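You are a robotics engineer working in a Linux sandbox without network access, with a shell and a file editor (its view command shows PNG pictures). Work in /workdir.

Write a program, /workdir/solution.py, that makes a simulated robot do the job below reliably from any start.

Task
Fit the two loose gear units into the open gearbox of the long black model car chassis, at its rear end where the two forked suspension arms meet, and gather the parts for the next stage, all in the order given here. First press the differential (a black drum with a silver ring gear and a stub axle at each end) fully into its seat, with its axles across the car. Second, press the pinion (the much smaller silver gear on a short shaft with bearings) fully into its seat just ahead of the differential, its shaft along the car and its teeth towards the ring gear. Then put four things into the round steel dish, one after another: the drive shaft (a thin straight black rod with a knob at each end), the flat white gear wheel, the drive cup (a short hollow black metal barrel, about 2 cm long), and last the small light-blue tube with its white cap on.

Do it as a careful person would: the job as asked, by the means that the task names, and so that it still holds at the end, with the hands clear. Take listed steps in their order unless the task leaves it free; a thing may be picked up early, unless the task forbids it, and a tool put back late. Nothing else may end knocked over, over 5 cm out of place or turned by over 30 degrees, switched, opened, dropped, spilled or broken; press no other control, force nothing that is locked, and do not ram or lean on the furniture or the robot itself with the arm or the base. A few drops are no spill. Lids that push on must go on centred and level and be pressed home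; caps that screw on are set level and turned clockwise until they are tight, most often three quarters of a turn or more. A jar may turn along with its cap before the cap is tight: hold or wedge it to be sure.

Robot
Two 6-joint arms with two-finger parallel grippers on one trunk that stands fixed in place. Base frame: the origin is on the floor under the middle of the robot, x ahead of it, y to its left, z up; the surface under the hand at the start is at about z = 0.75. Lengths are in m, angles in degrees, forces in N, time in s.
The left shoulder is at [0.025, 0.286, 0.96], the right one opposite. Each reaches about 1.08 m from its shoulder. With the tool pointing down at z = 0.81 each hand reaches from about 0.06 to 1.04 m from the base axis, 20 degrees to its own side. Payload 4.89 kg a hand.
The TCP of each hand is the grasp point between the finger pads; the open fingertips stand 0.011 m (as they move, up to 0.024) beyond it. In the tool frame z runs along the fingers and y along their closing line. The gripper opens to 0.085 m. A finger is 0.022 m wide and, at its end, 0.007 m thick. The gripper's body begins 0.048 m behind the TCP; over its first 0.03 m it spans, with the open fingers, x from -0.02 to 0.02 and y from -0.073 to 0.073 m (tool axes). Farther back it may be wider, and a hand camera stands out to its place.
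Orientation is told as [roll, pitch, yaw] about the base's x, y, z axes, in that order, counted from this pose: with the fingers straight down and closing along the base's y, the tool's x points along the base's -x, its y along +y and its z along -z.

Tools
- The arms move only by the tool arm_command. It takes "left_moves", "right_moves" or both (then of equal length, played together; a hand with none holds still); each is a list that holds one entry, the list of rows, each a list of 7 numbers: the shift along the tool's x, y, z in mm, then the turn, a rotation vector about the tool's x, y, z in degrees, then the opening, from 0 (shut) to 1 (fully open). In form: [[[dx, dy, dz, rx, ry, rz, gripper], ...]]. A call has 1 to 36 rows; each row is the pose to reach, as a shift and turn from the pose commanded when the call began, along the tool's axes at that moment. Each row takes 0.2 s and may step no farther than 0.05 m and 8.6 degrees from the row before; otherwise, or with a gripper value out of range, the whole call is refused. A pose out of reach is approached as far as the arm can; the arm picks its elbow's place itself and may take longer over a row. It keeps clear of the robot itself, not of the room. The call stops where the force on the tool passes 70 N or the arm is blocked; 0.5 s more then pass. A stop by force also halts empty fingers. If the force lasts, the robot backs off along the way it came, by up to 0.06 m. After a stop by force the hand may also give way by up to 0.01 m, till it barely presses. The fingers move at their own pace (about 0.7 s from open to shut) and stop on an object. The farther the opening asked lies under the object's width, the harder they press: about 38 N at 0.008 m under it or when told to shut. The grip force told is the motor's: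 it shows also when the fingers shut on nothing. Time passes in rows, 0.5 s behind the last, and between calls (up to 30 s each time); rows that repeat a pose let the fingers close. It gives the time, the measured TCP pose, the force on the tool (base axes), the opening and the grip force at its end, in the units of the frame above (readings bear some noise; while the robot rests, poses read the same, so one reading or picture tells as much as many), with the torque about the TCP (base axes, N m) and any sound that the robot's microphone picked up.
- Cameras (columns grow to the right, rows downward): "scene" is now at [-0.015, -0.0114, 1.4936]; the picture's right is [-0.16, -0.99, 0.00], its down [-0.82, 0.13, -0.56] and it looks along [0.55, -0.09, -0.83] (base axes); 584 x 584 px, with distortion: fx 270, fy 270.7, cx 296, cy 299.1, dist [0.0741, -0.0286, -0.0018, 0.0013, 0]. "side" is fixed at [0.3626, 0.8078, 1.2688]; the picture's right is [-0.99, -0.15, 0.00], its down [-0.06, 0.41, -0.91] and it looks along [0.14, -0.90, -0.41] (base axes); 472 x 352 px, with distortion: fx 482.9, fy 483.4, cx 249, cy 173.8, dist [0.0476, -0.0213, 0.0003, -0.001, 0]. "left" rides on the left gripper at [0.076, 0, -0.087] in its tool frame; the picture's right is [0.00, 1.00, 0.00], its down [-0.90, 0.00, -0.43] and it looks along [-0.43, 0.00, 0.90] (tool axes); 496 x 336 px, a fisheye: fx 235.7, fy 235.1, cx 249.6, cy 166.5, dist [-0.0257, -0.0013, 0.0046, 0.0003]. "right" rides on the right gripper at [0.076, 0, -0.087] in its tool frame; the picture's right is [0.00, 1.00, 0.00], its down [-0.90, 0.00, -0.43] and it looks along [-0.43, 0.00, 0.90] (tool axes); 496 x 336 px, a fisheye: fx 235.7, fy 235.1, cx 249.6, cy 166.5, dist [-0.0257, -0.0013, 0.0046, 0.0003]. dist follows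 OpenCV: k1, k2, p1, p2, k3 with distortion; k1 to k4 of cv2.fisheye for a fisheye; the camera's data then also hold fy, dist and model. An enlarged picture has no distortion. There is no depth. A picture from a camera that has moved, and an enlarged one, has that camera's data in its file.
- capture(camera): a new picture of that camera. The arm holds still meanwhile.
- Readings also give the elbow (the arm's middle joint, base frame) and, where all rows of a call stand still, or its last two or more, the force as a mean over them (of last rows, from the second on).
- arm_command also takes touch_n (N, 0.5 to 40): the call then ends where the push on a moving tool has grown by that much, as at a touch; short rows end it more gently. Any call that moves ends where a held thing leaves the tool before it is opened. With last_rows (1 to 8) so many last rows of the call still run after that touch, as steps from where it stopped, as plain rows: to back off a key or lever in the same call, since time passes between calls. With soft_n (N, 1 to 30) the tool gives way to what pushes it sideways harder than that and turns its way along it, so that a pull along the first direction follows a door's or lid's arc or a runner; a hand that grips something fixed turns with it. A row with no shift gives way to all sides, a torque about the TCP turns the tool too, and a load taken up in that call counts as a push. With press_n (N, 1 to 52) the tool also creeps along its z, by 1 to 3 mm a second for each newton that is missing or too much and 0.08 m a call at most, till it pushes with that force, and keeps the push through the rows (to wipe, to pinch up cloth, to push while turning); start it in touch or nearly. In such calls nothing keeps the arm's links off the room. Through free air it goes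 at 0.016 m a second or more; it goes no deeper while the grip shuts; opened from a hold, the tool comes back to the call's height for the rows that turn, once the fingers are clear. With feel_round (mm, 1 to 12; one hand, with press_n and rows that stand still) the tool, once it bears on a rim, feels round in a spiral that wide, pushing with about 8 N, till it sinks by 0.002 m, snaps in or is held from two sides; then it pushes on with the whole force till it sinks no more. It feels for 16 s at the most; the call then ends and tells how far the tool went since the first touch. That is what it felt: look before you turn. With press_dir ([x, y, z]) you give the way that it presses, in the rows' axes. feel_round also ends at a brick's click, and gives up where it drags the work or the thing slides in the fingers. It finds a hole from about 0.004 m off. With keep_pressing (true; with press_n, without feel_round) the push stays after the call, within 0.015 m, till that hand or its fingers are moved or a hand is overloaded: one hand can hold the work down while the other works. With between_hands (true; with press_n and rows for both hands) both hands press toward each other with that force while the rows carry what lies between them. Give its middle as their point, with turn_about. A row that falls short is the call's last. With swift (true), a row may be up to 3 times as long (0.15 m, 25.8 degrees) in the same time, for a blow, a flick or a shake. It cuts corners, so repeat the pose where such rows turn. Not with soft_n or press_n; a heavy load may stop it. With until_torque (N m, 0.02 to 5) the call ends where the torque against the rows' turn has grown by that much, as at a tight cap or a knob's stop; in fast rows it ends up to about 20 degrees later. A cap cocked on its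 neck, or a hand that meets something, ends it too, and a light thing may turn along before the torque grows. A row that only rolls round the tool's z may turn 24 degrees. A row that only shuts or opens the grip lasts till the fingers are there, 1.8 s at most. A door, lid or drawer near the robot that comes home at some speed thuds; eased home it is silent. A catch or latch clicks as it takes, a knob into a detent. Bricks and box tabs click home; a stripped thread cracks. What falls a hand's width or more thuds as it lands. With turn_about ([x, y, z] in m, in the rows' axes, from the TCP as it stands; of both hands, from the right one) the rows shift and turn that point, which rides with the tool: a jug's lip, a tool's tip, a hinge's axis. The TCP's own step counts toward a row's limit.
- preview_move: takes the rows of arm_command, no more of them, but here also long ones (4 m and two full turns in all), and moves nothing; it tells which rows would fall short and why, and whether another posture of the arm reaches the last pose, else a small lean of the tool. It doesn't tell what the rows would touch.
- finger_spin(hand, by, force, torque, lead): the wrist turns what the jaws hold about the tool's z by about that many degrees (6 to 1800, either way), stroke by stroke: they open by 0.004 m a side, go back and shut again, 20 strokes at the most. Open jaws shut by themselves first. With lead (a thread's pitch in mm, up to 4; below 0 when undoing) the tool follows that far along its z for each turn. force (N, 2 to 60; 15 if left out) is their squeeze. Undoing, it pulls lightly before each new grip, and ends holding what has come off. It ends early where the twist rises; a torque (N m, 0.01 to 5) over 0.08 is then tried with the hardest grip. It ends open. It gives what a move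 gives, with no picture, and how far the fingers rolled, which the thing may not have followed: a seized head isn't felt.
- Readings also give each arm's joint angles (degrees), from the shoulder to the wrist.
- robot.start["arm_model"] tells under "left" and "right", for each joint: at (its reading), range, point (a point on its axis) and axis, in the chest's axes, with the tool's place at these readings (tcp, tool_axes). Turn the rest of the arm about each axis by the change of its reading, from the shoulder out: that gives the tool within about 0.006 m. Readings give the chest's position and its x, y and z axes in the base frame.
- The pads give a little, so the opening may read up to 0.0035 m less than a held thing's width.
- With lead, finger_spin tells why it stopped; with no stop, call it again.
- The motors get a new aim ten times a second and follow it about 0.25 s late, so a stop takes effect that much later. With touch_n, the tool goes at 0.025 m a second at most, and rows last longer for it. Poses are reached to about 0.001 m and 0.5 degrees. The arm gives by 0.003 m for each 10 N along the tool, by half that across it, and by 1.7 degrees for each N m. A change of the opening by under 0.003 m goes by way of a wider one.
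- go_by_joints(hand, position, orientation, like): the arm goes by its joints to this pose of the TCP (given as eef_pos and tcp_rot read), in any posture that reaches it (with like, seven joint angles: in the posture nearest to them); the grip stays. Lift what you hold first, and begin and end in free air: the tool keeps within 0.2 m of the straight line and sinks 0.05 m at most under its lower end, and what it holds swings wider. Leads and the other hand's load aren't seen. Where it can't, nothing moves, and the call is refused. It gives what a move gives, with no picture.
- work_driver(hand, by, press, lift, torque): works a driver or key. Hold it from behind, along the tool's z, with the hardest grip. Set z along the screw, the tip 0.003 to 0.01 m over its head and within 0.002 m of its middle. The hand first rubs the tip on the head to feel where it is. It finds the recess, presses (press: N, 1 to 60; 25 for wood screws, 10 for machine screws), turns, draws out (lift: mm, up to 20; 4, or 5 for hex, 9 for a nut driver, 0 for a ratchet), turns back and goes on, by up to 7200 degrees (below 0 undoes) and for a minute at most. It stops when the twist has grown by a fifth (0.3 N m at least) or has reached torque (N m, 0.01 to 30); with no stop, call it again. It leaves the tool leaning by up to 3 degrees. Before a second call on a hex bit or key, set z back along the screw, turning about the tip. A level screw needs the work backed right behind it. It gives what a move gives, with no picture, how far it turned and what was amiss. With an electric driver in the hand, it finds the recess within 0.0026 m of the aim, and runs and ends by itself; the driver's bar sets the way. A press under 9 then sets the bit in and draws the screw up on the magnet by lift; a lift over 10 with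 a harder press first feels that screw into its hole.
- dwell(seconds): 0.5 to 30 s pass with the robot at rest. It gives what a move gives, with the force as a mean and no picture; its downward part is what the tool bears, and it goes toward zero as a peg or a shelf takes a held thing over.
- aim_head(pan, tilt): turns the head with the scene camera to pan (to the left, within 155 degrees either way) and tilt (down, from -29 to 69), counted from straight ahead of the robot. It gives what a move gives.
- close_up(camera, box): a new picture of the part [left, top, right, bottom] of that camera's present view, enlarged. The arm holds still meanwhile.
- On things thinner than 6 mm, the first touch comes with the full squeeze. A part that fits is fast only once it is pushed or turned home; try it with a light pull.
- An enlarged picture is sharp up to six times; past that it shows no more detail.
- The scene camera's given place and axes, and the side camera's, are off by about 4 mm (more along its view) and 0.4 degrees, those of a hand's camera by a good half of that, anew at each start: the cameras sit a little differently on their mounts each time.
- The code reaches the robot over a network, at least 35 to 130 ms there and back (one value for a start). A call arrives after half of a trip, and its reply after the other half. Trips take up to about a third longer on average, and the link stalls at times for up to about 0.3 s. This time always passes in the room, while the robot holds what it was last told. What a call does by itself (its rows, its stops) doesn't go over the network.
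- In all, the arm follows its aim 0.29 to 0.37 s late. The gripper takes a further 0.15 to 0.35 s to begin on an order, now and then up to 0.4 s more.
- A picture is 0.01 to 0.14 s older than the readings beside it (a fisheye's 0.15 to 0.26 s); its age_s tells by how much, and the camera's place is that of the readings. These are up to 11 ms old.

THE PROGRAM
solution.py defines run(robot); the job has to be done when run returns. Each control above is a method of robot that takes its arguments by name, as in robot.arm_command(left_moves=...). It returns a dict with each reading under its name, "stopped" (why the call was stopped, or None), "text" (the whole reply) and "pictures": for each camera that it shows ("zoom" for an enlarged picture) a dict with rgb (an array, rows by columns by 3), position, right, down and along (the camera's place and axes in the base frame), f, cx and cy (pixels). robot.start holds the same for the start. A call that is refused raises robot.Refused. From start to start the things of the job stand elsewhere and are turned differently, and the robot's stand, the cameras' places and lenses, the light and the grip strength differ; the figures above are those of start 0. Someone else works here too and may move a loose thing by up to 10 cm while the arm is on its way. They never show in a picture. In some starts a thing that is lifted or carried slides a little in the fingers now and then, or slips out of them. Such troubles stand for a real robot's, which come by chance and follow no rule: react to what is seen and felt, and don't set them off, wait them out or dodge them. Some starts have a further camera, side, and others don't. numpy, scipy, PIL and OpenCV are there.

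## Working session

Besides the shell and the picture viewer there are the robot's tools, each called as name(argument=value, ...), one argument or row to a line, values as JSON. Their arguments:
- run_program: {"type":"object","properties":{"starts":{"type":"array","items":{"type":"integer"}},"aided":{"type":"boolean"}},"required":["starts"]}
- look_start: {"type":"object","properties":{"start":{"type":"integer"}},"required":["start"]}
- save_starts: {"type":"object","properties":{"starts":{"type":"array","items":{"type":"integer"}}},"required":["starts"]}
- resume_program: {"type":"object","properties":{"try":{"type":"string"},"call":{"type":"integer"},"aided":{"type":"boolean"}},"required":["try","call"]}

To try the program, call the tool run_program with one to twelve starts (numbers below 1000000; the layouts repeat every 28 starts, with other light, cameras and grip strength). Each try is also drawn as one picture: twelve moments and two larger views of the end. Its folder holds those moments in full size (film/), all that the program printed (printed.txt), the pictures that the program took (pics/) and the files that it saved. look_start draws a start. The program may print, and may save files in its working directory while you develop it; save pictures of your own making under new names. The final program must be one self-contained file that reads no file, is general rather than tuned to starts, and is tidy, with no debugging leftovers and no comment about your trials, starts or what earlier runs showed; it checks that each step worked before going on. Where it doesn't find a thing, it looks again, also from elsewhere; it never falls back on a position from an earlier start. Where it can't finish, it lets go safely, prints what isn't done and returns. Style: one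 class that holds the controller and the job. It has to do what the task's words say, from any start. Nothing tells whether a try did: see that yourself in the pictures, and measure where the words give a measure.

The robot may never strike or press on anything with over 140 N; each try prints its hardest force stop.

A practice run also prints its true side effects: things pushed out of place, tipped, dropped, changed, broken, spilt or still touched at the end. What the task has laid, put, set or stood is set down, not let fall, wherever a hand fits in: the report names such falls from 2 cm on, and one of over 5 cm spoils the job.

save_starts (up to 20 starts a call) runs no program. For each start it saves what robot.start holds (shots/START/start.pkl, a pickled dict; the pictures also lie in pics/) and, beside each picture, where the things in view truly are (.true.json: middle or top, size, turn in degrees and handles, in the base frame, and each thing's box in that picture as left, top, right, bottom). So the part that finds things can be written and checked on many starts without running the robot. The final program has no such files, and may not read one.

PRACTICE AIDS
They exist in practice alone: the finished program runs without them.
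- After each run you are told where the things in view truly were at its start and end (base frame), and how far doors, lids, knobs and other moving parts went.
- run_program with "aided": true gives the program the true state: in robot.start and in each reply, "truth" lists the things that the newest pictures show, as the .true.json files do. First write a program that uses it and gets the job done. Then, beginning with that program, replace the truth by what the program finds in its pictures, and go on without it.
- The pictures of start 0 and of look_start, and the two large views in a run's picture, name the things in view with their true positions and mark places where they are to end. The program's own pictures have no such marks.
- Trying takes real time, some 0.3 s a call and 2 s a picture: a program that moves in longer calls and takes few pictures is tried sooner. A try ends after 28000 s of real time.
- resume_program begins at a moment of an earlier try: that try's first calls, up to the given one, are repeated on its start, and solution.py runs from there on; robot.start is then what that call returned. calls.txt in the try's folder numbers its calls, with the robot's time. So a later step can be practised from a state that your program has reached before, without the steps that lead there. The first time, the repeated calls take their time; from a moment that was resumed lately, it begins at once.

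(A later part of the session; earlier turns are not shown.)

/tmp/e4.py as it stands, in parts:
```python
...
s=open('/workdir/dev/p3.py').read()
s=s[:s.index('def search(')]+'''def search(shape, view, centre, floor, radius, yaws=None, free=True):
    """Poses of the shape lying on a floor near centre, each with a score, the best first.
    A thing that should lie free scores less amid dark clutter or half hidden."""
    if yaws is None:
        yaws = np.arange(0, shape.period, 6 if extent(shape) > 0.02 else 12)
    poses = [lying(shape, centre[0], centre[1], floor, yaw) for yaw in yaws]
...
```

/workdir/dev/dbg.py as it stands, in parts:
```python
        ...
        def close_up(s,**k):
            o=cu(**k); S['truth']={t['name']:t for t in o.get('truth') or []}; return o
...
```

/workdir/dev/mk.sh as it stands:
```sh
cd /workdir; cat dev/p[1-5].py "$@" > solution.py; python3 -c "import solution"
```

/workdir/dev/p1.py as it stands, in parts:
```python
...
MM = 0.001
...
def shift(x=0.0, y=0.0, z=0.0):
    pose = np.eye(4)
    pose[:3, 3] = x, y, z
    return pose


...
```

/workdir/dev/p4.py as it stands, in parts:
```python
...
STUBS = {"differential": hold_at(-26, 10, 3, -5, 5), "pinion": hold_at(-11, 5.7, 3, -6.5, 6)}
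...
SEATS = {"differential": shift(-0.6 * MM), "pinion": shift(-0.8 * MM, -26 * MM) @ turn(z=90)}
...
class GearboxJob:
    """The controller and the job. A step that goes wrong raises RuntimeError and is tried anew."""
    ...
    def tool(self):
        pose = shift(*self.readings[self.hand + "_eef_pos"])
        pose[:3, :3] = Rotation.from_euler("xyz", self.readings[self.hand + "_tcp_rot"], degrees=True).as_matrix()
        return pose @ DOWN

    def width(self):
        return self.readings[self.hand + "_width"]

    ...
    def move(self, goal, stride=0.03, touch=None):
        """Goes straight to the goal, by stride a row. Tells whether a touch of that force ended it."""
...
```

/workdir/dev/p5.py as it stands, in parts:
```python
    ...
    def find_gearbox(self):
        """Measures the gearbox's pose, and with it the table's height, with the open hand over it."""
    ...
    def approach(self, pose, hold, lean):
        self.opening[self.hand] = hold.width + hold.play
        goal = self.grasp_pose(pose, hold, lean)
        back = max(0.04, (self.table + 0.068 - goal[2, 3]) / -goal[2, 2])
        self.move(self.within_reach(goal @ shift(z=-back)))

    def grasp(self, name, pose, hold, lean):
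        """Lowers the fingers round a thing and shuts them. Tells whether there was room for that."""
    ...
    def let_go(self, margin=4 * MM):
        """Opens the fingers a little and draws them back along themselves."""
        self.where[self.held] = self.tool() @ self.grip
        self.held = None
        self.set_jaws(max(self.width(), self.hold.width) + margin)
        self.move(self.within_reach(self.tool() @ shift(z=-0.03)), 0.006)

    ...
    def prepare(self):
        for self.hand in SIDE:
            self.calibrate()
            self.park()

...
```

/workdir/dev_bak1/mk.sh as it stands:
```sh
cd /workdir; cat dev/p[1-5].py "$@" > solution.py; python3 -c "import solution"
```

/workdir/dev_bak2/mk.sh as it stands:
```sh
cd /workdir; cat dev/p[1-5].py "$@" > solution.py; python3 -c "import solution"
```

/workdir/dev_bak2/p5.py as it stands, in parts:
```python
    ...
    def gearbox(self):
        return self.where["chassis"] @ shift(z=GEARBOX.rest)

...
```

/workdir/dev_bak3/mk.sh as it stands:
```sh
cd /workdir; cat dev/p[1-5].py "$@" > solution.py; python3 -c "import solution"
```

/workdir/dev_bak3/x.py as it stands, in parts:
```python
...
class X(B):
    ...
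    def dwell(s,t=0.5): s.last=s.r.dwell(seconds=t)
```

View /workdir/v_end67.png

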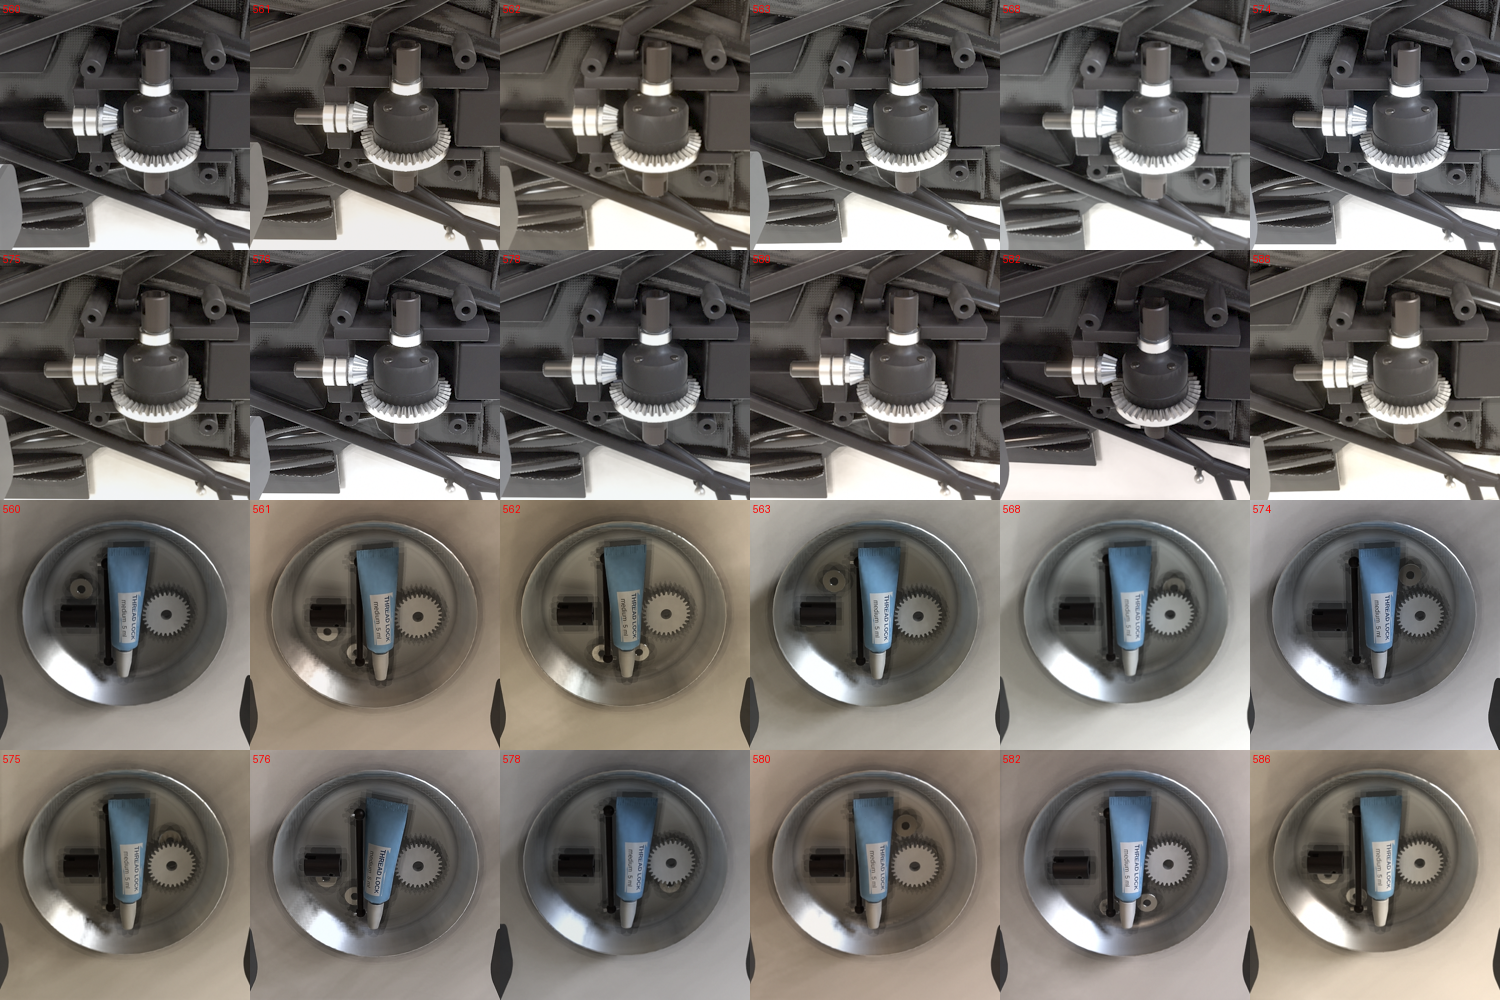

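```bash
cd /workdir && cat > dev/e_pull2.py <<'E'


def run(robot):
    for c in ('scene','left','right'): robot.start.setdefault('pictures',{})[c]=robot.capture(camera=c)['pictures'][c]
    J=GearboxJob(robot); J.prepare(); J.find_gearbox(); name='differential'
    pose=J.gearbox@SEATS[name]
    J.approach(pose,STUBS[name],0.0); ok=J.grasp(name,pose,STUBS[name],0.0); s=J.tool(); out=[]
    for h in (0,.5,1,1.5,2,2.5,3,4):
        J.move(shift(z=h*MM)@s,0.0005); f=-np.mean([robot.dwell(seconds=2)[J.hand+'_wrist_force'][2] for _ in range(3)])
        T={t['name']:t for t in robot.close_up(camera=J.hand,box=[150,120,350,320]).get('truth') or []}
        d,c=T.get('differential',{}),T.get('model car chassis',{})
        out.append(f"{(J.tool()[2,3]-s[2,3])*1e3:.1f}mm {f:.1f}N w{J.width()*1e3:.1f} diff z{d.get('centre',[0]*3)[2]} t{d.get('tilt')} ch z{c.get('centre',[0]*3)[2]} t{c.get('tilt')}")
    print(ok,' | '.join(out))
    J.move(s,0.001); J.let_go()
E
sh dev/mk.sh dev/e_pull2.py
```

```text
(no output)
```

resume_program(
  try="067_start582",
  call=211,
  aided=true,
)

```text
start 582: the program ran to its end; ended at 583 s after 70 calls; force stops 0; side effects: none; picture: runs/080_start582/film.png
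truly, at the start (base frame, m): model car chassis middle [0.943, -0.171, 0.766], turned -179.0 degrees; drive shaft middle [0.47, -0.136, 0.753], turned -34.0 degrees; steel parts dish middle [0.525, -0.004, 0.76], turned -160.0 degrees; spur gear middle [0.45, -0.262, 0.752], turned 117.0 degrees; drive cup middle [0.854, 0.132, 0.756], turned 47.0 degrees; thread lock tube middle [0.779, 0.238, 0.756], turned 39.0 degrees; model rear wing middle [0.79, -0.4, 0.781], turned -6.0 degrees; small screwdriver middle [0.685, 0.314, 0.758], turned 7.0 degrees; 3 mm silver hex key middle [0.662, 0.359, 0.751], turned -10.0 degrees; white cap middle [0.76, 0.261, 0.758], turned 39.0 degrees; gearbox cover middle [0.788, -0.182, 0.761], turned 176.0 degrees; hub carrier middle [0.618, -0.464, 0.766], turned -70.0 degrees; wheel nut middle [0.615, -0.51, 0.78], turned -120.0 degrees; nine volt battery middle [0.769, -0.529, 0.778], turned -90.0 degrees; tester switch middle [0.69, -0.54, 0.78], slid to 0.0 (shut 0.0, open 0.01); tester knob middle [0.72, -0.545, 0.782], turned to 45.0 degrees (shut 0.0, open 135.0)
truly, at the end (base frame, m): model car chassis middle [0.942, -0.17, 0.766], turned -179.0 degrees; drive shaft middle [0.526, -0.013, 0.758], turned 0.0 degrees; steel parts dish middle [0.525, -0.004, 0.76], turned -160.0 degrees; spur gear middle [0.524, 0.018, 0.756], turned -155.0 degrees; drive cup middle [0.525, -0.033, 0.76], turned 0.0 degrees; thread lock tube middle [0.523, -0.003, 0.76], turned -93.0 degrees; right suspension arm middle [0.889, 0.019, 0.779], turned to -0.0 degrees (shut 0.0, open 22.0); differential middle [0.94, 0.016, 0.782], turned -179.0 degrees; crown gear middle [0.943, 0.016, 0.782], turned to 3.4 degrees (shut 0.0, open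 360.0); pinion shaft middle [0.939, -0.009, 0.782], turned to 9.9 degrees (shut 0.0, open 360.0); pinion in its bearings middle [0.939, -0.01, 0.782], turned -177.0 degrees; left suspension arm middle [0.985, 0.02, 0.777], turned to -0.0 degrees (shut 0.0, open 22.0); gearbox cover middle [0.788, -0.182, 0.761], turned 176.0 degrees; model shock absorber middle [0.616, -0.565, 0.757], turned -90.0 degrees; hub carrier middle [0.617, -0.512, 0.766], turned -120.0 degrees; model shock absorber middle [0.616, -0.6, 0.757], turned -90.0 degrees
truly, parts that move: tester switch slides from 0 (shut) to 10 (open) mm: 0 at the start, 0 to 0 on the way, 0 at the end; tester knob turns from 0 (shut) to 135 (open) degrees: 45 at the start, 45 to 45 on the way, 45 at the end; parts scale tare button slides from 0 (shut) to 2 (open) mm: -0 at the start, -0 to -0 on the way, -0 at the end; shock absorber rod slides from 0 (shut) to 11 (open) mm: -0 at the start, -0 to -0 on the way, -0 at the end; crown gear turns from 0 (shut) to 360 (open) degrees: -0.6 at the start, -0.6 to 3.6 on the way, 3.4 at the end; pinion shaft turns from 0 (shut) to 360 (open) degrees: -0 at the start, -0 to 10.4 on the way, 9.9 at the end; right suspension arm turns from 0 (shut) to 22 (open) degrees: -0 at the start, -0 to -0 on the way, -0 at the end; left suspension arm turns from 0 (shut) to 22 (open) degrees: -0 at the start, -0 to -0 on the way, -0 at the end
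True 0.0mm -0.5N w10.0 diff z0.782 t0 ch z0.766 t0 | -0.1mm -0.4N w10.0 diff z0.782 t0 ch z0.766 t0 | 1.3mm -0.3N w10.0 diff z0.783 t0 ch z0.766 t0 | 1.1mm -0.1N w10.0 diff z0.783 t0 ch z0.766 t0 | 1.7mm 0.3N w10.0 diff z0.784 t0 ch z0.766 t0 | 2.5mm 1.2N w10.0 diff z0.785 t0 ch z0.766 t0 | 3.4mm 0.8N w10.0 diff z0.785 t4 ch z0.766 t0 | 3.4mm 0.9N w10.0 diff z0.785 t2 ch z0.766 t0
```

resume_program(
  try="067_start563",
  call=214,
  aided=true,
)

```text
start 563: the program ran to its end; ended at 577 s after 71 calls; force stops 0; side effects: none; picture: runs/081_start563/film.png
truly, at the start (base frame, m): model car chassis middle [0.893, -0.221, 0.766], turned -179.0 degrees; drive shaft middle [0.518, -0.308, 0.753], turned 30.0 degrees; steel parts dish middle [0.437, -0.084, 0.76], turned 89.0 degrees; spur gear middle [0.344, -0.269, 0.752], turned -37.0 degrees; drive cup middle [0.804, 0.082, 0.756], turned 47.0 degrees; thread lock tube middle [0.729, 0.188, 0.756], turned 39.0 degrees; small screwdriver middle [0.635, 0.264, 0.758], turned 7.0 degrees; pinion shaft middle [0.6, 0.001, 0.756], turned to -0.0 degrees (shut 0.0, open 360.0); hub carrier middle [0.568, -0.514, 0.766], turned -70.0 degrees; model rear wing middle [0.74, -0.45, 0.781], turned -6.0 degrees; white cap middle [0.71, 0.211, 0.758], turned 39.0 degrees; 3 mm silver hex key middle [0.612, 0.309, 0.751], turned -10.0 degrees; 2 mm black hex key middle [0.7, 0.025, 0.751], turned -102.0 degrees; hub carrier middle [0.567, -0.562, 0.766], turned -120.0 degrees; tester switch middle [0.64, -0.59, 0.78], slid to 0.0 (shut 0.0, open 0.01); tester knob middle [0.67, -0.595, 0.782], turned to 45.0 degrees (shut 0.0, open 135.0)
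truly, at the end (base frame, m): model car chassis middle [0.892, -0.221, 0.766], turned -179.0 degrees; drive shaft middle [0.437, -0.092, 0.757], turned 0.0 degrees; steel parts dish middle [0.437, -0.084, 0.76], turned 89.0 degrees; spur gear middle [0.437, -0.061, 0.756], turned 49.0 degrees; drive cup middle [0.435, -0.114, 0.761], turned 9.0 degrees; thread lock tube middle [0.435, -0.083, 0.76], turned -92.0 degrees; right suspension arm middle [0.841, -0.031, 0.779], turned to -0.0 degrees (shut 0.0, open 22.0); differential middle [0.892, -0.035, 0.782], turned -179.0 degrees; crown gear middle [0.895, -0.035, 0.782], turned to 6.8 degrees (shut 0.0, open 360.0); pinion shaft middle [0.891, -0.06, 0.782], turned to 15.0 degrees (shut 0.0, open 360.0); pinion in its bearings middle [0.891, -0.061, 0.782], turned -179.0 degrees; left suspension arm middle [0.937, -0.031, 0.777], turned to -0.0 degrees (shut 0.0, open 22.0); black screw middle [0.753, -0.053, 0.752], turned 130.0 degrees; black screw middle [0.75, -0.067, 0.752], turned 176.0 degrees; black screw middle [0.75, -0.09, 0.752], turned 176.0 degrees; black screw middle [0.75, -0.115, 0.752], turned 176.0 degrees
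truly, parts that move: pinion shaft turns from 0 (shut) to 360 (open) degrees: -0 at the start, -0 to 15.1 on the way, 15 at the end; tester switch slides from 0 (shut) to 10 (open) mm: 0 at the start, 0 to 0 on the way, 0 at the end; tester knob turns from 0 (shut) to 135 (open) degrees: 45 at the start, 45 to 45 on the way, 45 at the end; parts scale tare button slides from 0 (shut) to 2 (open) mm: -0 at the start, -0 to -0 on the way, -0 at the end; shock absorber rod slides from 0 (shut) to 11 (open) mm: -0 at the start, -0 to -0 on the way, -0 at the end; right suspension arm turns from 0 (shut) to 22 (open) degrees: -0 at the start, -0 to -0 on the way, -0 at the end; left suspension arm turns from 0 (shut) to 22 (open) degrees: -0 at the start, -0 to -0 on the way, -0 at the end; crown gear turns from 0 (shut) to 360 (open) degrees: -0 at the start, -0 to 6.9 on the way, 6.8 at the end
True 0.0mm 0.2N w10.0 diff z0.782 t0 ch z0.766 t0 | -0.1mm 0.2N w10.0 diff z0.782 t0 ch z0.766 t0 | 0.0mm 2.3N w10.0 diff z0.782 t0 ch z0.766 t0 | 1.8mm 2.2N w10.0 diff z0.783 t1 ch z0.767 t1 | 2.1mm 3.5N w10.0 diff z0.783 t1 ch z0.767 t1 | 3.0mm 3.2N w10.0 diff z0.784 t1 ch z0.768 t1 | 2.8mm 3.4N w10.0 diff z0.784 t2 ch z0.768 t2 | 4.1mm 2.8N w10.0 diff z0.785 t2 ch z0.768 t2
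```

```bash
cd /workdir && cp final_067.py solution.py && cmp solution.py runs/067_start560/solution.py && echo "solution.py = the build of run 067" && grep -n -i -E 'truth|open\(|pickle|imwrite|debug|start [0-9]' solution.py
```

```text
solution.py = the build of run 067
```

```bash
cd /workdir && md5sum solution.py final_067.py && wc -l solution.py && ls dev && cat dev/mk.sh && cat dev/e_pull2.py
```

```text
6dd7111e75baef7eb5872de2f2c285b2  solution.py
6dd7111e75baef7eb5872de2f2c285b2  final_067.py
957 solution.py
ba.py
ba2.py
base.py
cams.py
dbg.py
e1.py
e2.py
e3.py
e4.py
e5.py
e6.py
e7.py
e8.py
e_close.py
e_force.py
e_insp.py
e_insp2.py
e_insp3.py
e_noise.py
e_prev.py
e_pull.py
e_pull2.py
e_roll.py
e_roll2.py
e_roll3.py
e_stub.py
e_wh.py
ed.py
ev.py
h_drop.py
h_look.py
h_mix.py
insp_core.py
lst.py
lst2.py
marg.py
meas.py
meas2.py
mk.sh
mkres.py
mont.py
p1.py
p2.py
p3.py
p4.py
p5.py
sum.sh
sum2.sh
t1.py
t10.py
t11.py
t12.py
t13.py
t14.py
t15.py
t16.py
t17.py
t18.py
t19.py
t2.py
t20.py
t21.py
t22.py
t23.py
t24.py
t25.py
t26.py
t3.py
t4.py
t5.py
t6.py
t7.py
t8.py
t9.py
vis.py
x.py
cd /workdir; cat dev/p[1-5].py "$@" > solution.py; python3 -c "import solution"


def run(robot):
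    for c in ('scene','left','right'): robot.start.setdefault('pictures',{})[c]=robot.capture(camera=c)['pictures'][c]
    J=GearboxJob(robot); J.prepare(); J.find_gearbox(); name='differential'
    pose=J.gearbox@SEATS[name]
    J.approach(pose,STUBS[name],0.0); ok=J.grasp(name,pose,STUBS[name],0.0); s=J.tool(); out=[]
    for h in (0,.5,1,1.5,2,2.5,3,4):
        J.move(shift(z=h*MM)@s,0.0005); f=-np.mean([robot.dwell(seconds=2)[J.hand+'_wrist_force'][2] for _ in range(3)])
        T={t['name']:t for t in robot.close_up(camera=J.hand,box=[150,120,350,320]).get('truth') or []}
        d,c=T.get('differential',{}),T.get('model car chassis',{})
        out.append(f"{(J.tool()[2,3]-s[2,3])*1e3:.1f}mm {f:.1f}N w{J.width()*1e3:.1f} diff z{d.get('centre',[0]*3)[2]} t{d.get('tilt')} ch z{c.get('centre',[0]*3)[2]} t{c.get('tilt')}")
    print(ok,' | '.join(out))
    J.move(s,0.001); J.let_go()
```

```bash
cd /workdir && ls && ls -d tries/* 2>/dev/null | tail -30
```

```text
dev
dev_bak1
dev_bak2
dev_bak3
dev_bak4
dev_bak5
final_033.py
final_063.py
final_064.py
final_066.py
final_067.py
pics
runs
shots
solution.py
start0
v
v_dish.png
v_end67.png
v_slips.png
v_tiles.png
v_wide.png
```

```bash
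cd /workdir && sed -n 1,480p solution.py
```

```text
"""Seat the differential and the pinion in the gearbox, then gather four parts in the dish."""
from collections import namedtuple
from itertools import chain

import cv2
import numpy as np
from scipy import ndimage
from scipy.spatial.transform import Rotation

MM = 0.001
UP = np.array([0.0, 0.0, 1.0])


# ---------------------------------------------------------------- poses (4 x 4 matrices)

def shift(x=0.0, y=0.0, z=0.0):
    pose = np.eye(4)
    pose[:3, 3] = x, y, z
    return pose


def turn(x=0.0, y=0.0, z=0.0):
    """The turn by a rotation vector in degrees."""
    pose = np.eye(4)
    pose[:3, :3] = Rotation.from_rotvec([x, y, z], degrees=True).as_matrix()
    return pose


def rotation_vector(pose):
    return Rotation.from_matrix(pose[:3, :3]).as_rotvec(degrees=True)


def place(pose):
    return pose[:3, 3].copy()


def heading(pose):
    return np.degrees(np.arctan2(pose[1, 0], pose[0, 0]))


def slope(pose):
    return np.degrees(np.arcsin(np.clip(pose[2, 0], -1, 1)))


def carried(pose, points):
    return np.asarray(points) @ pose[:3, :3].T + pose[:3, 3]


def wrap(angle):
    return (angle + 180.0) % 360.0 - 180.0


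def length(vector):
    return np.linalg.norm(vector, axis=-1)


inverse = np.linalg.inv


# ---------------------------------------------------------------- the things, as convex pieces (mm)

BACKDROP, DARK, LIGHT, HIDDEN = range(4)

# pieces: (corners, tone); rest: the origin's height as the thing lies; slope: the rise of its x axis;
# period: the turn after which it looks the same; grain: the finest detail that counts; contrast: the
# relative step of a clear edge; backdrop: the tone around it; flat: the pieces are drawn in their order.
Shape = namedtuple("Shape", "pieces rest slope period grain contrast backdrop flat blue spacing face proof",
                   defaults=(0.0, 0.0, 360, 0.1 * MM, 0.5, LIGHT, False, False, 4.0, None, 0.8))
CIRCLE = np.exp(2j * np.pi * np.arange(40) / 40)


def ring(x, radius, height=None):
    return np.stack([np.full(40, x), radius * CIRCLE.real, (height or radius) * CIRCLE.imag], axis=1) * MM


def cone(x0, radius0, x1, radius1, tone):
    return np.vstack([ring(x0, radius0), ring(x1, radius1)]), tone


def ball(x, radius):
    return np.vstack([ring(x + radius * c.real, radius * c.imag) for c in CIRCLE[2:20:2]]), DARK


def disc(x, y, z, radius, tone):
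    return np.stack([x + radius * CIRCLE.real, y + radius * CIRCLE.imag, np.full(40, z)], axis=1) * MM, tone


def block(xs, ys, zs):
    return np.array([[x, y, z] for x in xs for y in ys for z in zs]) * MM


def mirrored(tone, *corners):
    return np.array([[side * x, y, z] for x, y, z in corners for side in (-1, 1)]) * MM, tone


# Long things have their axis along x: towards the ring gear, the teeth, the cap. The chassis has its
# origin in the middle of the differential's seat, x towards the ring gear's side and y to the rear.
SHAPES = {
    "differential": Shape([cone(-30.9, 4.8, -17.9, 4.8, DARK), cone(-17.9, 6, -14.1, 6, LIGHT),
                           cone(-14.1, 4.1, -10.7, 5, DARK), cone(-10.7, 5, -8.3, 10.9, DARK),
                           cone(-8.3, 10.9, -6.6, 11.9, DARK), cone(-6.6, 11.9, 7, 11.9, DARK),
                           cone(7, 16.8, 11.2, 16.8, LIGHT), cone(11.2, 6, 17.9, 6, LIGHT),
                           cone(17.9, 4.8, 30.9, 4.8, DARK)], rest=13.9 * MM, slope=17.3, proof=0.65),
    "pinion": Shape([cone(-15.1, 2.85, -4.3, 2.85, DARK), cone(-4.3, 5.75, -0.35, 5.75, LIGHT),
                     cone(-0.35, 5.7, 0.35, 5.7, DARK), cone(0.35, 5.75, 4.3, 5.75, LIGHT),
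                     cone(6.9, 5.8, 11.6, 3.3, LIGHT)], rest=5.5 * MM, proof=0.7),
    "drive shaft": Shape([cone(-27, 1.65, 27, 1.65, DARK), ball(-29, 2.9), ball(29, 2.9)],
                         rest=2.9 * MM, period=180, grain=0.3 * MM),
    "white gear": Shape([disc(0, 0, 0, 11.8, LIGHT), disc(0, 0, 0, 2.7, DARK)], rest=5 * MM, period=1,
                        grain=MM, contrast=0.08, backdrop=DARK, flat=True, face=disc(0, 0, 0, 7, LIGHT)[0]),
    "drive cup": Shape([cone(-9, 6.1, 9, 6.1, DARK)], rest=6 * MM, period=180, grain=0.4 * MM),
    "tube": Shape([(np.vstack([ring(-35, 11.5, 3), ring(16.5, 7)]), DARK), cone(16.5, 7, 19.5, 4, DARK)],
                  rest=6 * MM, slope=4.0, grain=1.4 * MM, contrast=0.25, blue=True),
    "dish": Shape([disc(0, 0, 0, 51.3, LIGHT)], rest=21 * MM, period=1, grain=0.4 * MM, contrast=0.3,
                  spacing=1.5, proof=0.75),
    "chassis": Shape([mirrored(DARK, (92, -36, 2), (92, -265, 2), (70, -294, 2), (33, -305, 2), (82, -240, 25),
                               (82, -150, 25)),
                      mirrored(DARK, (33, -305, 2), (23, -431, 2), (15, -431, 30), (28, -295, 25)),
                      mirrored(DARK, (60, -36, 2), (60, 58, 12)),
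                      (block((-24, 13), (-210, -151), (2,)), LIGHT)], grain=2 * MM, flat=True),
}
GEARBOX = Shape([disc(x, y, 0, 1.5, DARK) for x, y in ((-21.5, -23), (21.5, -23), (-25.5, 21), (25.5, 21))],
                rest=31.7 * MM, spacing=2.0)      # known by the screw holes in its four posts


def fingertip(width):
    """How far the fingertips stand beyond the TCP at an opening."""
    return np.sqrt(0.057 ** 2 - (width / 2 - 0.0055) ** 2) - 0.0329


def pads(width):
    """The fingers' two rubber pads, in the tool frame."""
    face = [(11 * x, 1.2 - 3 * x * x) for x in np.linspace(-1, 1, 11)] + [(11, -36.5), (-11, -36.5)]
    corners = np.array([[x, y, z] for x, z in face for y in (0.15, 1.7)]) * MM + [0, width / 2, fingertip(width)]
    return Shape([(corners * [1, side, 1], DARK) for side in (-1, 1)], contrast=0.2, spacing=2.0)


def fingers(width):
    """Boxes round the fingers and their links, in the tool frame."""
    boxes = (block((-11, 11), (0, 7), (-38, -1)), block((-8, 8), (0, 15), (-38, -7)),
             block((-15, 15), (2, 45), (-70, -35)))
    return [(box + [0, width / 2, fingertip(width)]) * [1, side, 1] for box in boxes for side in (-1, 1)]


# ---------------------------------------------------------------- finding shapes in pictures

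# An undistorted picture, its camera's pose and matrix, and the convex bodies that hide parts of it.
View = namedtuple("View", "rgb pose lens screens", defaults=((),))


def project(view, points):
    rays = carried(inverse(view.pose), points) @ view.lens.T
    return rays[..., :2] / np.maximum(rays[..., 2:], 10 * MM)


def pixels_per_metre(view, point):
    return view.lens[0, 0] / carried(inverse(view.pose), point)[2]


def extent(shape):
    return max(length(corners).max() for corners, _ in shape.pieces)


def lying(shape, x, y, floor, yaw):
    return shift(x, y, floor + shape.rest) @ turn(z=yaw) @ turn(y=-shape.slope)


def shade(shape, view, blur):
    """The smoothed picture in the measure in which the shape's dark parts stand out."""
    rgb = view.rgb.astype(np.float32) + 8.0
    image = rgb.mean(axis=2)
    if shape.blue:
        tint = np.log(rgb[..., 2] / rgb[..., 0])
        image = np.interp(tint - np.median(tint), [0.1, 0.4, 0.9, 1.2], [2, 1, 1, 2]).astype(np.float32)
    return cv2.GaussianBlur(image, (0, 0), max(blur, 0.6))


def outline(shape, pose, view):
    """Points on the shape's visible edges, their normals in the picture, and the sign of the
    step in brightness along these (0 where it may go either way)."""
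    pieces = [(carried(pose, corners), tone) for corners, tone in shape.pieces]
    if not shape.flat:
        pieces.sort(key=lambda piece: -length(piece[0].mean(axis=0) - place(view.pose)))
    spread = project(view, np.vstack([corners for corners, _ in pieces]))
    scale = 300.0 / np.ptp(spread, axis=0).max()
    origin = spread.min(axis=0) - 10.0 / scale
    canvas = np.full((320, 320), BACKDROP, np.uint8)
    samples = []
    for corners, tone in pieces + [(corners, HIDDEN) for corners in view.screens]:
        flat = (project(view, corners) - origin) * scale
        hull = cv2.convexHull(flat.astype(np.float32), returnPoints=False).ravel()
        cv2.fillConvexPoly(canvas, np.rint(flat[hull] * 16).astype(np.int32), tone, shift=4)
        if tone == HIDDEN:
            continue
        following = np.roll(hull, -1)
        sides = flat[following] - flat[hull]
        ends = np.cumsum(length(sides))
        along = np.arange(1.5, ends[-1], shape.spacing)
        side = np.searchsorted(ends, along)
        back = ((ends[side] - along) / length(sides)[side])[:, None]
        points = corners[following][side] * (1 - back) + corners[hull][side] * back
        normals = sides[side][:, ::-1] * [1, -1] / length(sides)[side][:, None]
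        samples.append((points, normals, np.full(len(side), tone)))
    points, normals, tones = (np.concatenate(column) for column in zip(*samples))
    flat = (project(view, points) - origin) * scale
    inside, outside, beyond = (canvas[tuple(np.rint(flat + step * normals).astype(int).T[::-1])]
                               for step in (-1.5, 2.0, 6.0))
    keep = (inside == tones) & (outside != tones) & (outside != HIDDEN) & (beyond != HIDDEN)
    outside = np.where(outside == BACKDROP, shape.backdrop, outside).astype(int)
    signs = np.sign(outside - tones) * (outside != BACKDROP)
    return points[keep], normals[keep], signs[keep]


def seek_edges(image, pixels, normals, signs, reach):
    """Offset (pixels) and relative steepness of the best edge on each normal."""
    offsets = np.arange(-np.ceil(reach) - 1, np.ceil(reach) + 1.1, 0.5)
    path = pixels[:, None] + offsets[None, :, None] * normals[:, None]
    profile = ndimage.map_coordinates(image, [path[..., 1], path[..., 0]], order=1, mode="nearest")
    slope = np.zeros_like(profile)
    slope[:, 1:-1] = profile[:, 2:] - profile[:, :-2]
    slope = np.where(signs[:, None] == 0, np.abs(slope), slope * signs[:, None])
    peaks = (slope >= np.roll(slope, 1, axis=1)) & (slope >= np.roll(slope, -1, axis=1))
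    merit = peaks * slope / profile * np.exp(-0.7 * (offsets / reach) ** 2)
    rows, best = np.arange(len(pixels)), np.argmax(merit[:, 2:-2], axis=1) + 2
    before, top, after = (slope[rows, best + step] for step in (-1, 0, 1))
    between = np.clip((after - before) / np.maximum(4 * top - 2 * before - 2 * after, 1e-9), -0.5, 0.5)
    return offsets[best] + 0.5 * between, np.maximum(top, 0) * peaks[rows, best] / profile[rows, best]


def fit(shape, guess, views, slack, reach=2.5 * MM):
    """Moves the shape onto the edges in the views. slack tells how far it may shift (mm) and turn
    (degrees) along the guess's level axes. Gives the pose and the share of its edges that are seen."""
    axes = turn(z=heading(guess))
    slack = np.array(slack, float) * [MM, MM, MM, 1, 1, 1]

    def moved(change):
        step = change * slack
        return (shift(*place(guess)) @ axes @ shift(*step[:3]) @ turn(*step[3:])
                @ axes.T @ shift(*-place(guess)) @ guess)

    scales = [pixels_per_metre(view, place(guess)) for view in views]
    blurs = [max(shape.grain * scale, 0.7) for scale in scales]
    images = [shade(shape, view, blur) for view, blur in zip(views, blurs)]
    change, seen = np.zeros(6), []
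    for narrowing in (1, 1, 0.7, 0.5, 0.35, 0.25, 0.2, 0.2):
        pose = moved(change)
        nudges = [moved(change + 1e-3 * unit) @ inverse(pose) for unit in np.eye(6)]
        terms, seen = [], []
        for view, image, scale, blur in zip(views, images, scales, blurs):
            points, normals, signs = outline(shape, pose, view)
            if len(points) < 10:
                return guess, 0.0
            pixels = project(view, points)
            tolerance = max(1.3 * blur, 0.4 * MM * scale)
            window = max(reach * narrowing * scale, 2 * tolerance)
            offsets, steepness = seek_edges(image, pixels, normals, signs, window)
            worth = np.where(signs == 0, 0.3, 1.0)
            sure = np.minimum(steepness * 2.5 * np.hypot(blur, 1.0) / (worth * shape.contrast), 1.0)
            slopes = np.stack([((project(view, carried(nudge, points)) - pixels) * normals).sum(axis=1)
                               for nudge in nudges], axis=1) / 1e-3
            unit = window / 6
            terms.append((slopes / unit, offsets / unit, 30 * sure ** 2 * worth / worth.sum()))
            seen.append(np.average(sure * (np.abs(offsets) < tolerance), weights=worth))
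        slopes, offsets, weights = (np.concatenate(column) for column in zip(*terms))
        step = np.zeros(6)
        for leniency in (6, 4, 3, 2, 2):
            trust = weights / (1 + ((offsets - slopes @ step) / leniency) ** 2) ** 2
            step = np.linalg.solve((slopes.T * trust) @ slopes + np.eye(6), (slopes.T * trust) @ offsets - change)
        change += step
    return moved(change), float(np.mean(seen))


def candidates(shape, view, poses, radius, free, count):
    """Slides each of the poses, which share one place, up to radius over the level plane; gives
    the best few matches of the shape's edge directions with the picture's."""
    centre, eye = place(poses[0]), place(view.pose)
    step = max(extent(shape) * shape.spacing / 160, 1.0 / pixels_per_metre(view, centre))
    margin = int(1.5 * extent(shape) / step) + 2
    half = int(radius / step) + margin
    focal = (eye[2] - centre[2]) / step
    lens = np.array([[focal, 0, half - (centre[0] - eye[0]) / step],
                     [0, focal, half + (centre[1] - eye[1]) / step], [0, 0, 1]])
    above = View(None, shift(*eye) @ turn(x=180), lens, view.screens)
    warp = lens @ above.pose[:3, :3].T @ view.pose[:3, :3] @ inverse(view.lens)
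    image = np.log(shade(shape, view, 0.5 * step * pixels_per_metre(view, centre)))
    image = cv2.warpPerspective(image, warp, (2 * half + 1, 2 * half + 1), borderValue=np.nan)
    down, right = np.nan_to_num(np.gradient(cv2.GaussianBlur(image, (0, 0), 1.1)))
    angle, size = np.arctan2(down, right), np.hypot(down, right)
    weight = size / (size + shape.contrast / 5)
    askew = angle - np.linspace(0, 2 * np.pi, 16, endpoint=False, dtype=np.float32)[:, None, None]
    agreement = weight * np.cos(askew), 0.5 * weight * np.cos(2 * askew)
    span = 2 * (half - margin) + 1
    scores = np.zeros((len(poses), span, span), np.float32)
    for score, pose in zip(scores, poses):
        edges = outline(shape, pose, above)
        points, normals, signs = (column[::len(column) // 100 + 1] for column in edges)
        cells = np.clip(np.rint(project(above, points)).astype(int) - half + margin, 0, 2 * margin)
        ways = np.rint(np.arctan2(normals[:, 1], normals[:, 0]) * 8 / np.pi + 8 * (signs < 0)).astype(int) % 16
        for (column, row), way, sign in zip(cells, ways, signs):
            score += agreement[int(sign == 0)][way, row:row + span, column:column + span]
        score /= max(np.where(signs == 0, 0.5, 1.0).sum(), 1)
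    best, which = np.max(scores, axis=0), np.argmax(scores, axis=0)
    if free:
        dark = image < np.nanpercentile(image, 75) - 1.0
        best *= 1 - ndimage.uniform_filter(0.7 * dark, 2 * margin)[margin:-margin, margin:-margin]
    rows, columns = np.nonzero((best == ndimage.maximum_filter(best, 7)) & (best > 0.15))
    peaks = sorted(zip(best[rows, columns], rows, columns), reverse=True)[:count]
    return [shift((column + margin - half) * step, (half - margin - row) * step) @ poses[which[row, column]]
            for _, row, column in peaks]


def plainness(shape, pose, view):
    """From 0 to 1: how far the shape stands free on a light ground, and its face, if any, is even."""
    scale = pixels_per_metre(view, place(pose))
    image = cv2.GaussianBlur(view.rgb[..., 0].astype(np.float32), (0, 0), 0.7 * MM * scale) + 8.0

    def brightness(pixels):
        return ndimage.map_coordinates(image, pixels.T[::-1], order=1, mode="nearest")

    whole = shape._replace(pieces=[(np.vstack([corners for corners, _ in shape.pieces]), DARK)])
    points, normals, _ = outline(whole, pose, view)
    light = brightness(project(view, points) + 5 * MM * scale * normals) > 0.35 * np.percentile(image, 75)
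    share = light.sum() / len(outline(whole, pose, view._replace(screens=()))[0])
    if shape.face is not None:
        face = np.log(brightness(project(view, carried(pose, shape.face))))
        share *= np.exp(-(np.std(face - np.roll(face, 3)) / 0.12) ** 2)
    return share


def search(shape, view, centre, floor, radius, yaws=None, free=True):
    """Poses of the shape lying on a floor near centre, each with a score, the best first.
    A thing that should lie free scores less amid dark clutter or half hidden."""
    if yaws is None:
        yaws = np.arange(0, shape.period, 6 if extent(shape) > 0.02 else 12)
    poses = [lying(shape, centre[0], centre[1], floor, yaw) for yaw in yaws]
    slack = (20, 20, 0.3, 0, 0, 10 * (shape.period > 1))
    found = []
    for guess in poses[:1] + candidates(shape, view, poses, radius, free, 6):
        pose, seen = fit(shape, guess, [view], slack, max(2 * MM, extent(shape) / 15))
        found.append((pose, seen * (0.5 + 0.5 * plainness(shape, pose, view) if free else 1.0)))
    return sorted(found, key=lambda entry: -entry[1])


def search_tumbled(shape, views, centre, radius):
    """Like search, for a thing that may lie at any slope, on any ground and a little higher or lower."""
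    shape, found = shape._replace(backdrop=BACKDROP), [(shift(*centre), 0.0)]
    for height in (-0.013, 0, 0.013):
        poses = [shift(*centre + height * UP) @ turn(z=yaw) @ turn(y=tip)
                 for yaw in np.arange(0, shape.period, 15) for tip in (0, 20, -20, 45, -45, 80, -80)]
        for view in views:
            found += [fit(shape, guess, views, (20, 20, 5, 0, 15, 15), 4 * MM)
                      for guess in candidates(shape, view, poses, radius, False, 3)]
    return sorted(found, key=lambda entry: -entry[1])


def distinct(found, least):
    """The best few poses with at least that score, each at a place of its own."""
    poses = []
    for pose, score in sorted(found, key=lambda entry: -entry[1]):
        if score >= least and all(length(place(pose) - place(other)) > 0.02 for other in poses):
            poses.append(pose)
    return poses[:3]


# ---------------------------------------------------------------- the robot

DOWN = turn(y=180)                                          # the tool with its fingers straight down
MOUNT = shift(0.0757, 0, -0.087) @ turn(y=-25.5) @ turn(z=90)   # a hand's camera in the tool frame
SIDE = {"left": 1, "right": -1}
OPEN = 0.085
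TRIES = 10

# A way to hold a thing: the place on its axis, its width there, how far the fingertips' middle lies
# below and beside that place, the open fingers' play, the opening asked for to grip, and the fingers'
# turn away from the axis.
Hold = namedtuple("Hold", "at width below beside play squeeze twist")


def hold_at(at, width, below, beside=0, play=9, squeeze=0, twist=0):
    return Hold(*np.multiply((at, width, below, beside, play, squeeze), MM), twist)


STUBS = {"differential": hold_at(-26, 10, 3, -5, 5), "pinion": hold_at(-11, 5.7, 3, -6.5, 6)}
HOLDS = {       # the first for a thing that lies free on the table, the others for awkward places
    "differential": [hold_at(-7, 24, 3), hold_at(0, 24, 4, -6), STUBS["differential"], hold_at(26, 10, 2, 5, 5),
                     hold_at(9, 33.6, 4, 8)],
    "pinion": [hold_at(-6, 11.5, 3), hold_at(0, 11.5, 3), STUBS["pinion"], hold_at(0, 11.5, 3, 9),
               hold_at(0, 11.5, 3, -9), hold_at(-2, 27, 3, twist=90)],
    "drive shaft": [hold_at(0, 3.3, 2.2), hold_at(0, 3.3, 2.2), hold_at(13, 3.3, 2.2), hold_at(-13, 3.3, 2.2)],
    "white gear": [hold_at(0, 25.5, 4.2, twist=twist) for twist in (0, 90, 45, -45, 0)],
    "drive cup": [hold_at(0, 12, 4.5), hold_at(0, 12, 4), hold_at(0, 18, 4, twist=90)],
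    "tube": [hold_at(7, 17, 2.8, squeeze=10), hold_at(7, 17, 2.8, squeeze=10), hold_at(-15, 21, 2, squeeze=14)],
}
SEATS = {"differential": shift(-0.6 * MM), "pinion": shift(-0.8 * MM, -26 * MM) @ turn(z=90)}
DISH_SPOTS = {"drive shaft": shift(y=-9 * MM), "white gear": shift(y=22 * MM) @ turn(z=90),
              "drive cup": shift(y=-23 * MM) @ turn(z=90), "tube": shift(y=3.5 * MM)}
DISH_FLOOR = 4 * MM

Posture = namedtuple("Posture", "bearing bend radius")


def posture(hand, tool):
    """The bearing of the arm's plane, the bend of its elbow (degrees) and the wrist's level
    distance from the shoulder at a pose of the tool."""
    wrist = place(tool) - 0.242 * tool[:3, 2] - [0.06, 0.42 * SIDE[hand], 0.96]
    bearing = np.arctan2(wrist[1], wrist[0]) + SIDE[hand] * np.arcsin(min(0.134 / length(wrist[:2]), 1.0))
    plane = np.array([[np.cos(bearing), np.sin(bearing), 0.0], UP])
    ahead, up = plane @ tool[:3, 2]
    span = length(plane @ wrist - 0.1 * np.array([-up, ahead]) / np.hypot(ahead, up))
    bend = np.arccos(np.clip((span ** 2 - 0.425 ** 2 - 0.392 ** 2) / (2 * 0.425 * 0.392), -1, 1))
    return Posture(np.degrees(bearing), np.degrees(bend), length(wrist[:2]))


def attitude(hand, tool):
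    """The tool's place, lean and yaw, the yaw counted so that the wrist stays short of its stops."""
    axis = np.cross(-UP, tool[:3, 2])
    lean = axis / max(length(axis), 1e-9) * np.degrees(np.arctan2(length(axis), -tool[2, 2]))
    bearing = posture(hand, tool).bearing
    yaw = bearing + np.clip(wrap(heading(turn(*-lean) @ tool @ DOWN) - bearing), -173, 173)
    return np.array([*place(tool), *lean, yaw])


class GearboxJob:
    """The controller and the job. A step that goes wrong raises RuntimeError and is tried anew."""

    def __init__(self, robot):
        self.robot = robot
        self.readings = robot.start
        self.hand = "right"
        self.opening = {hand: OPEN for hand in SIDE}
        self.mount = {}
        self.table = 0.75
        self.gearbox = None         # the pose of the differential's seat
        self.snapped = False
        self.tiles = {}             # the head camera's enlarged views of the table
        self.where = {}             # the pose in which each thing was last seen
        self.home = {}              # the pose in which it lay before it was first taken
        self.held = None            # the name of the thing in the hand
        self.hold = None
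        self.grip = None            # its pose in the tool frame

    # ------------------------------------------------------------ moving

    def tool(self):
        pose = shift(*self.readings[self.hand + "_eef_pos"])
        pose[:3, :3] = Rotation.from_euler("xyz", self.readings[self.hand + "_tcp_rot"], degrees=True).as_matrix()
        return pose @ DOWN

    def width(self):
        return self.readings[self.hand + "_width"]

    def take_readings(self, reply):
        self.readings = reply
        self.snapped |= any(line.startswith("heard") and "snap" in line for line in reply["text"].splitlines())

    def send(self, steps, **options):
        rows = [[*map(float, step), self.opening[self.hand] / OPEN] for step in steps]
        self.take_readings(self.robot.arm_command(**{self.hand + "_moves": [rows]}, **options))

    def move(self, goal, stride=0.03, touch=None):
        """Goes straight to the goal, by stride a row. Tells whether a touch of that force ended it."""
        while True:
            here = self.tool()
            start, end = attitude(self.hand, here), attitude(self.hand, goal)
            swing = length(end[3:6] - start[3:6]) + abs(end[6] - start[6])
            count = int(max(length(end[:3] - start[:3]) / stride, swing / 6)) + 1
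            steps = []
            for row in range(1, min(count + 2, 36) + 1):
                on = start + (end - start) * min(row / count, 1.0)
                step = inverse(here) @ shift(*on[:3]) @ turn(*on[3:6]) @ turn(z=on[6]) @ DOWN
                steps.append([*place(step) / MM, *rotation_vector(step)])
            self.send(steps, **({"touch_n": touch} if touch else {}))
            stopped = self.readings["stopped"]
            if stopped and touch and "as much as was asked" in stopped:
                return True
            if stopped:
                raise RuntimeError(stopped)
            if "out of reach" in self.readings["text"] and length(place(self.tool()) - place(goal)) > 3 * MM:
                raise RuntimeError("a pose is out of the %s hand's reach" % self.hand)
            if count <= 36:
```

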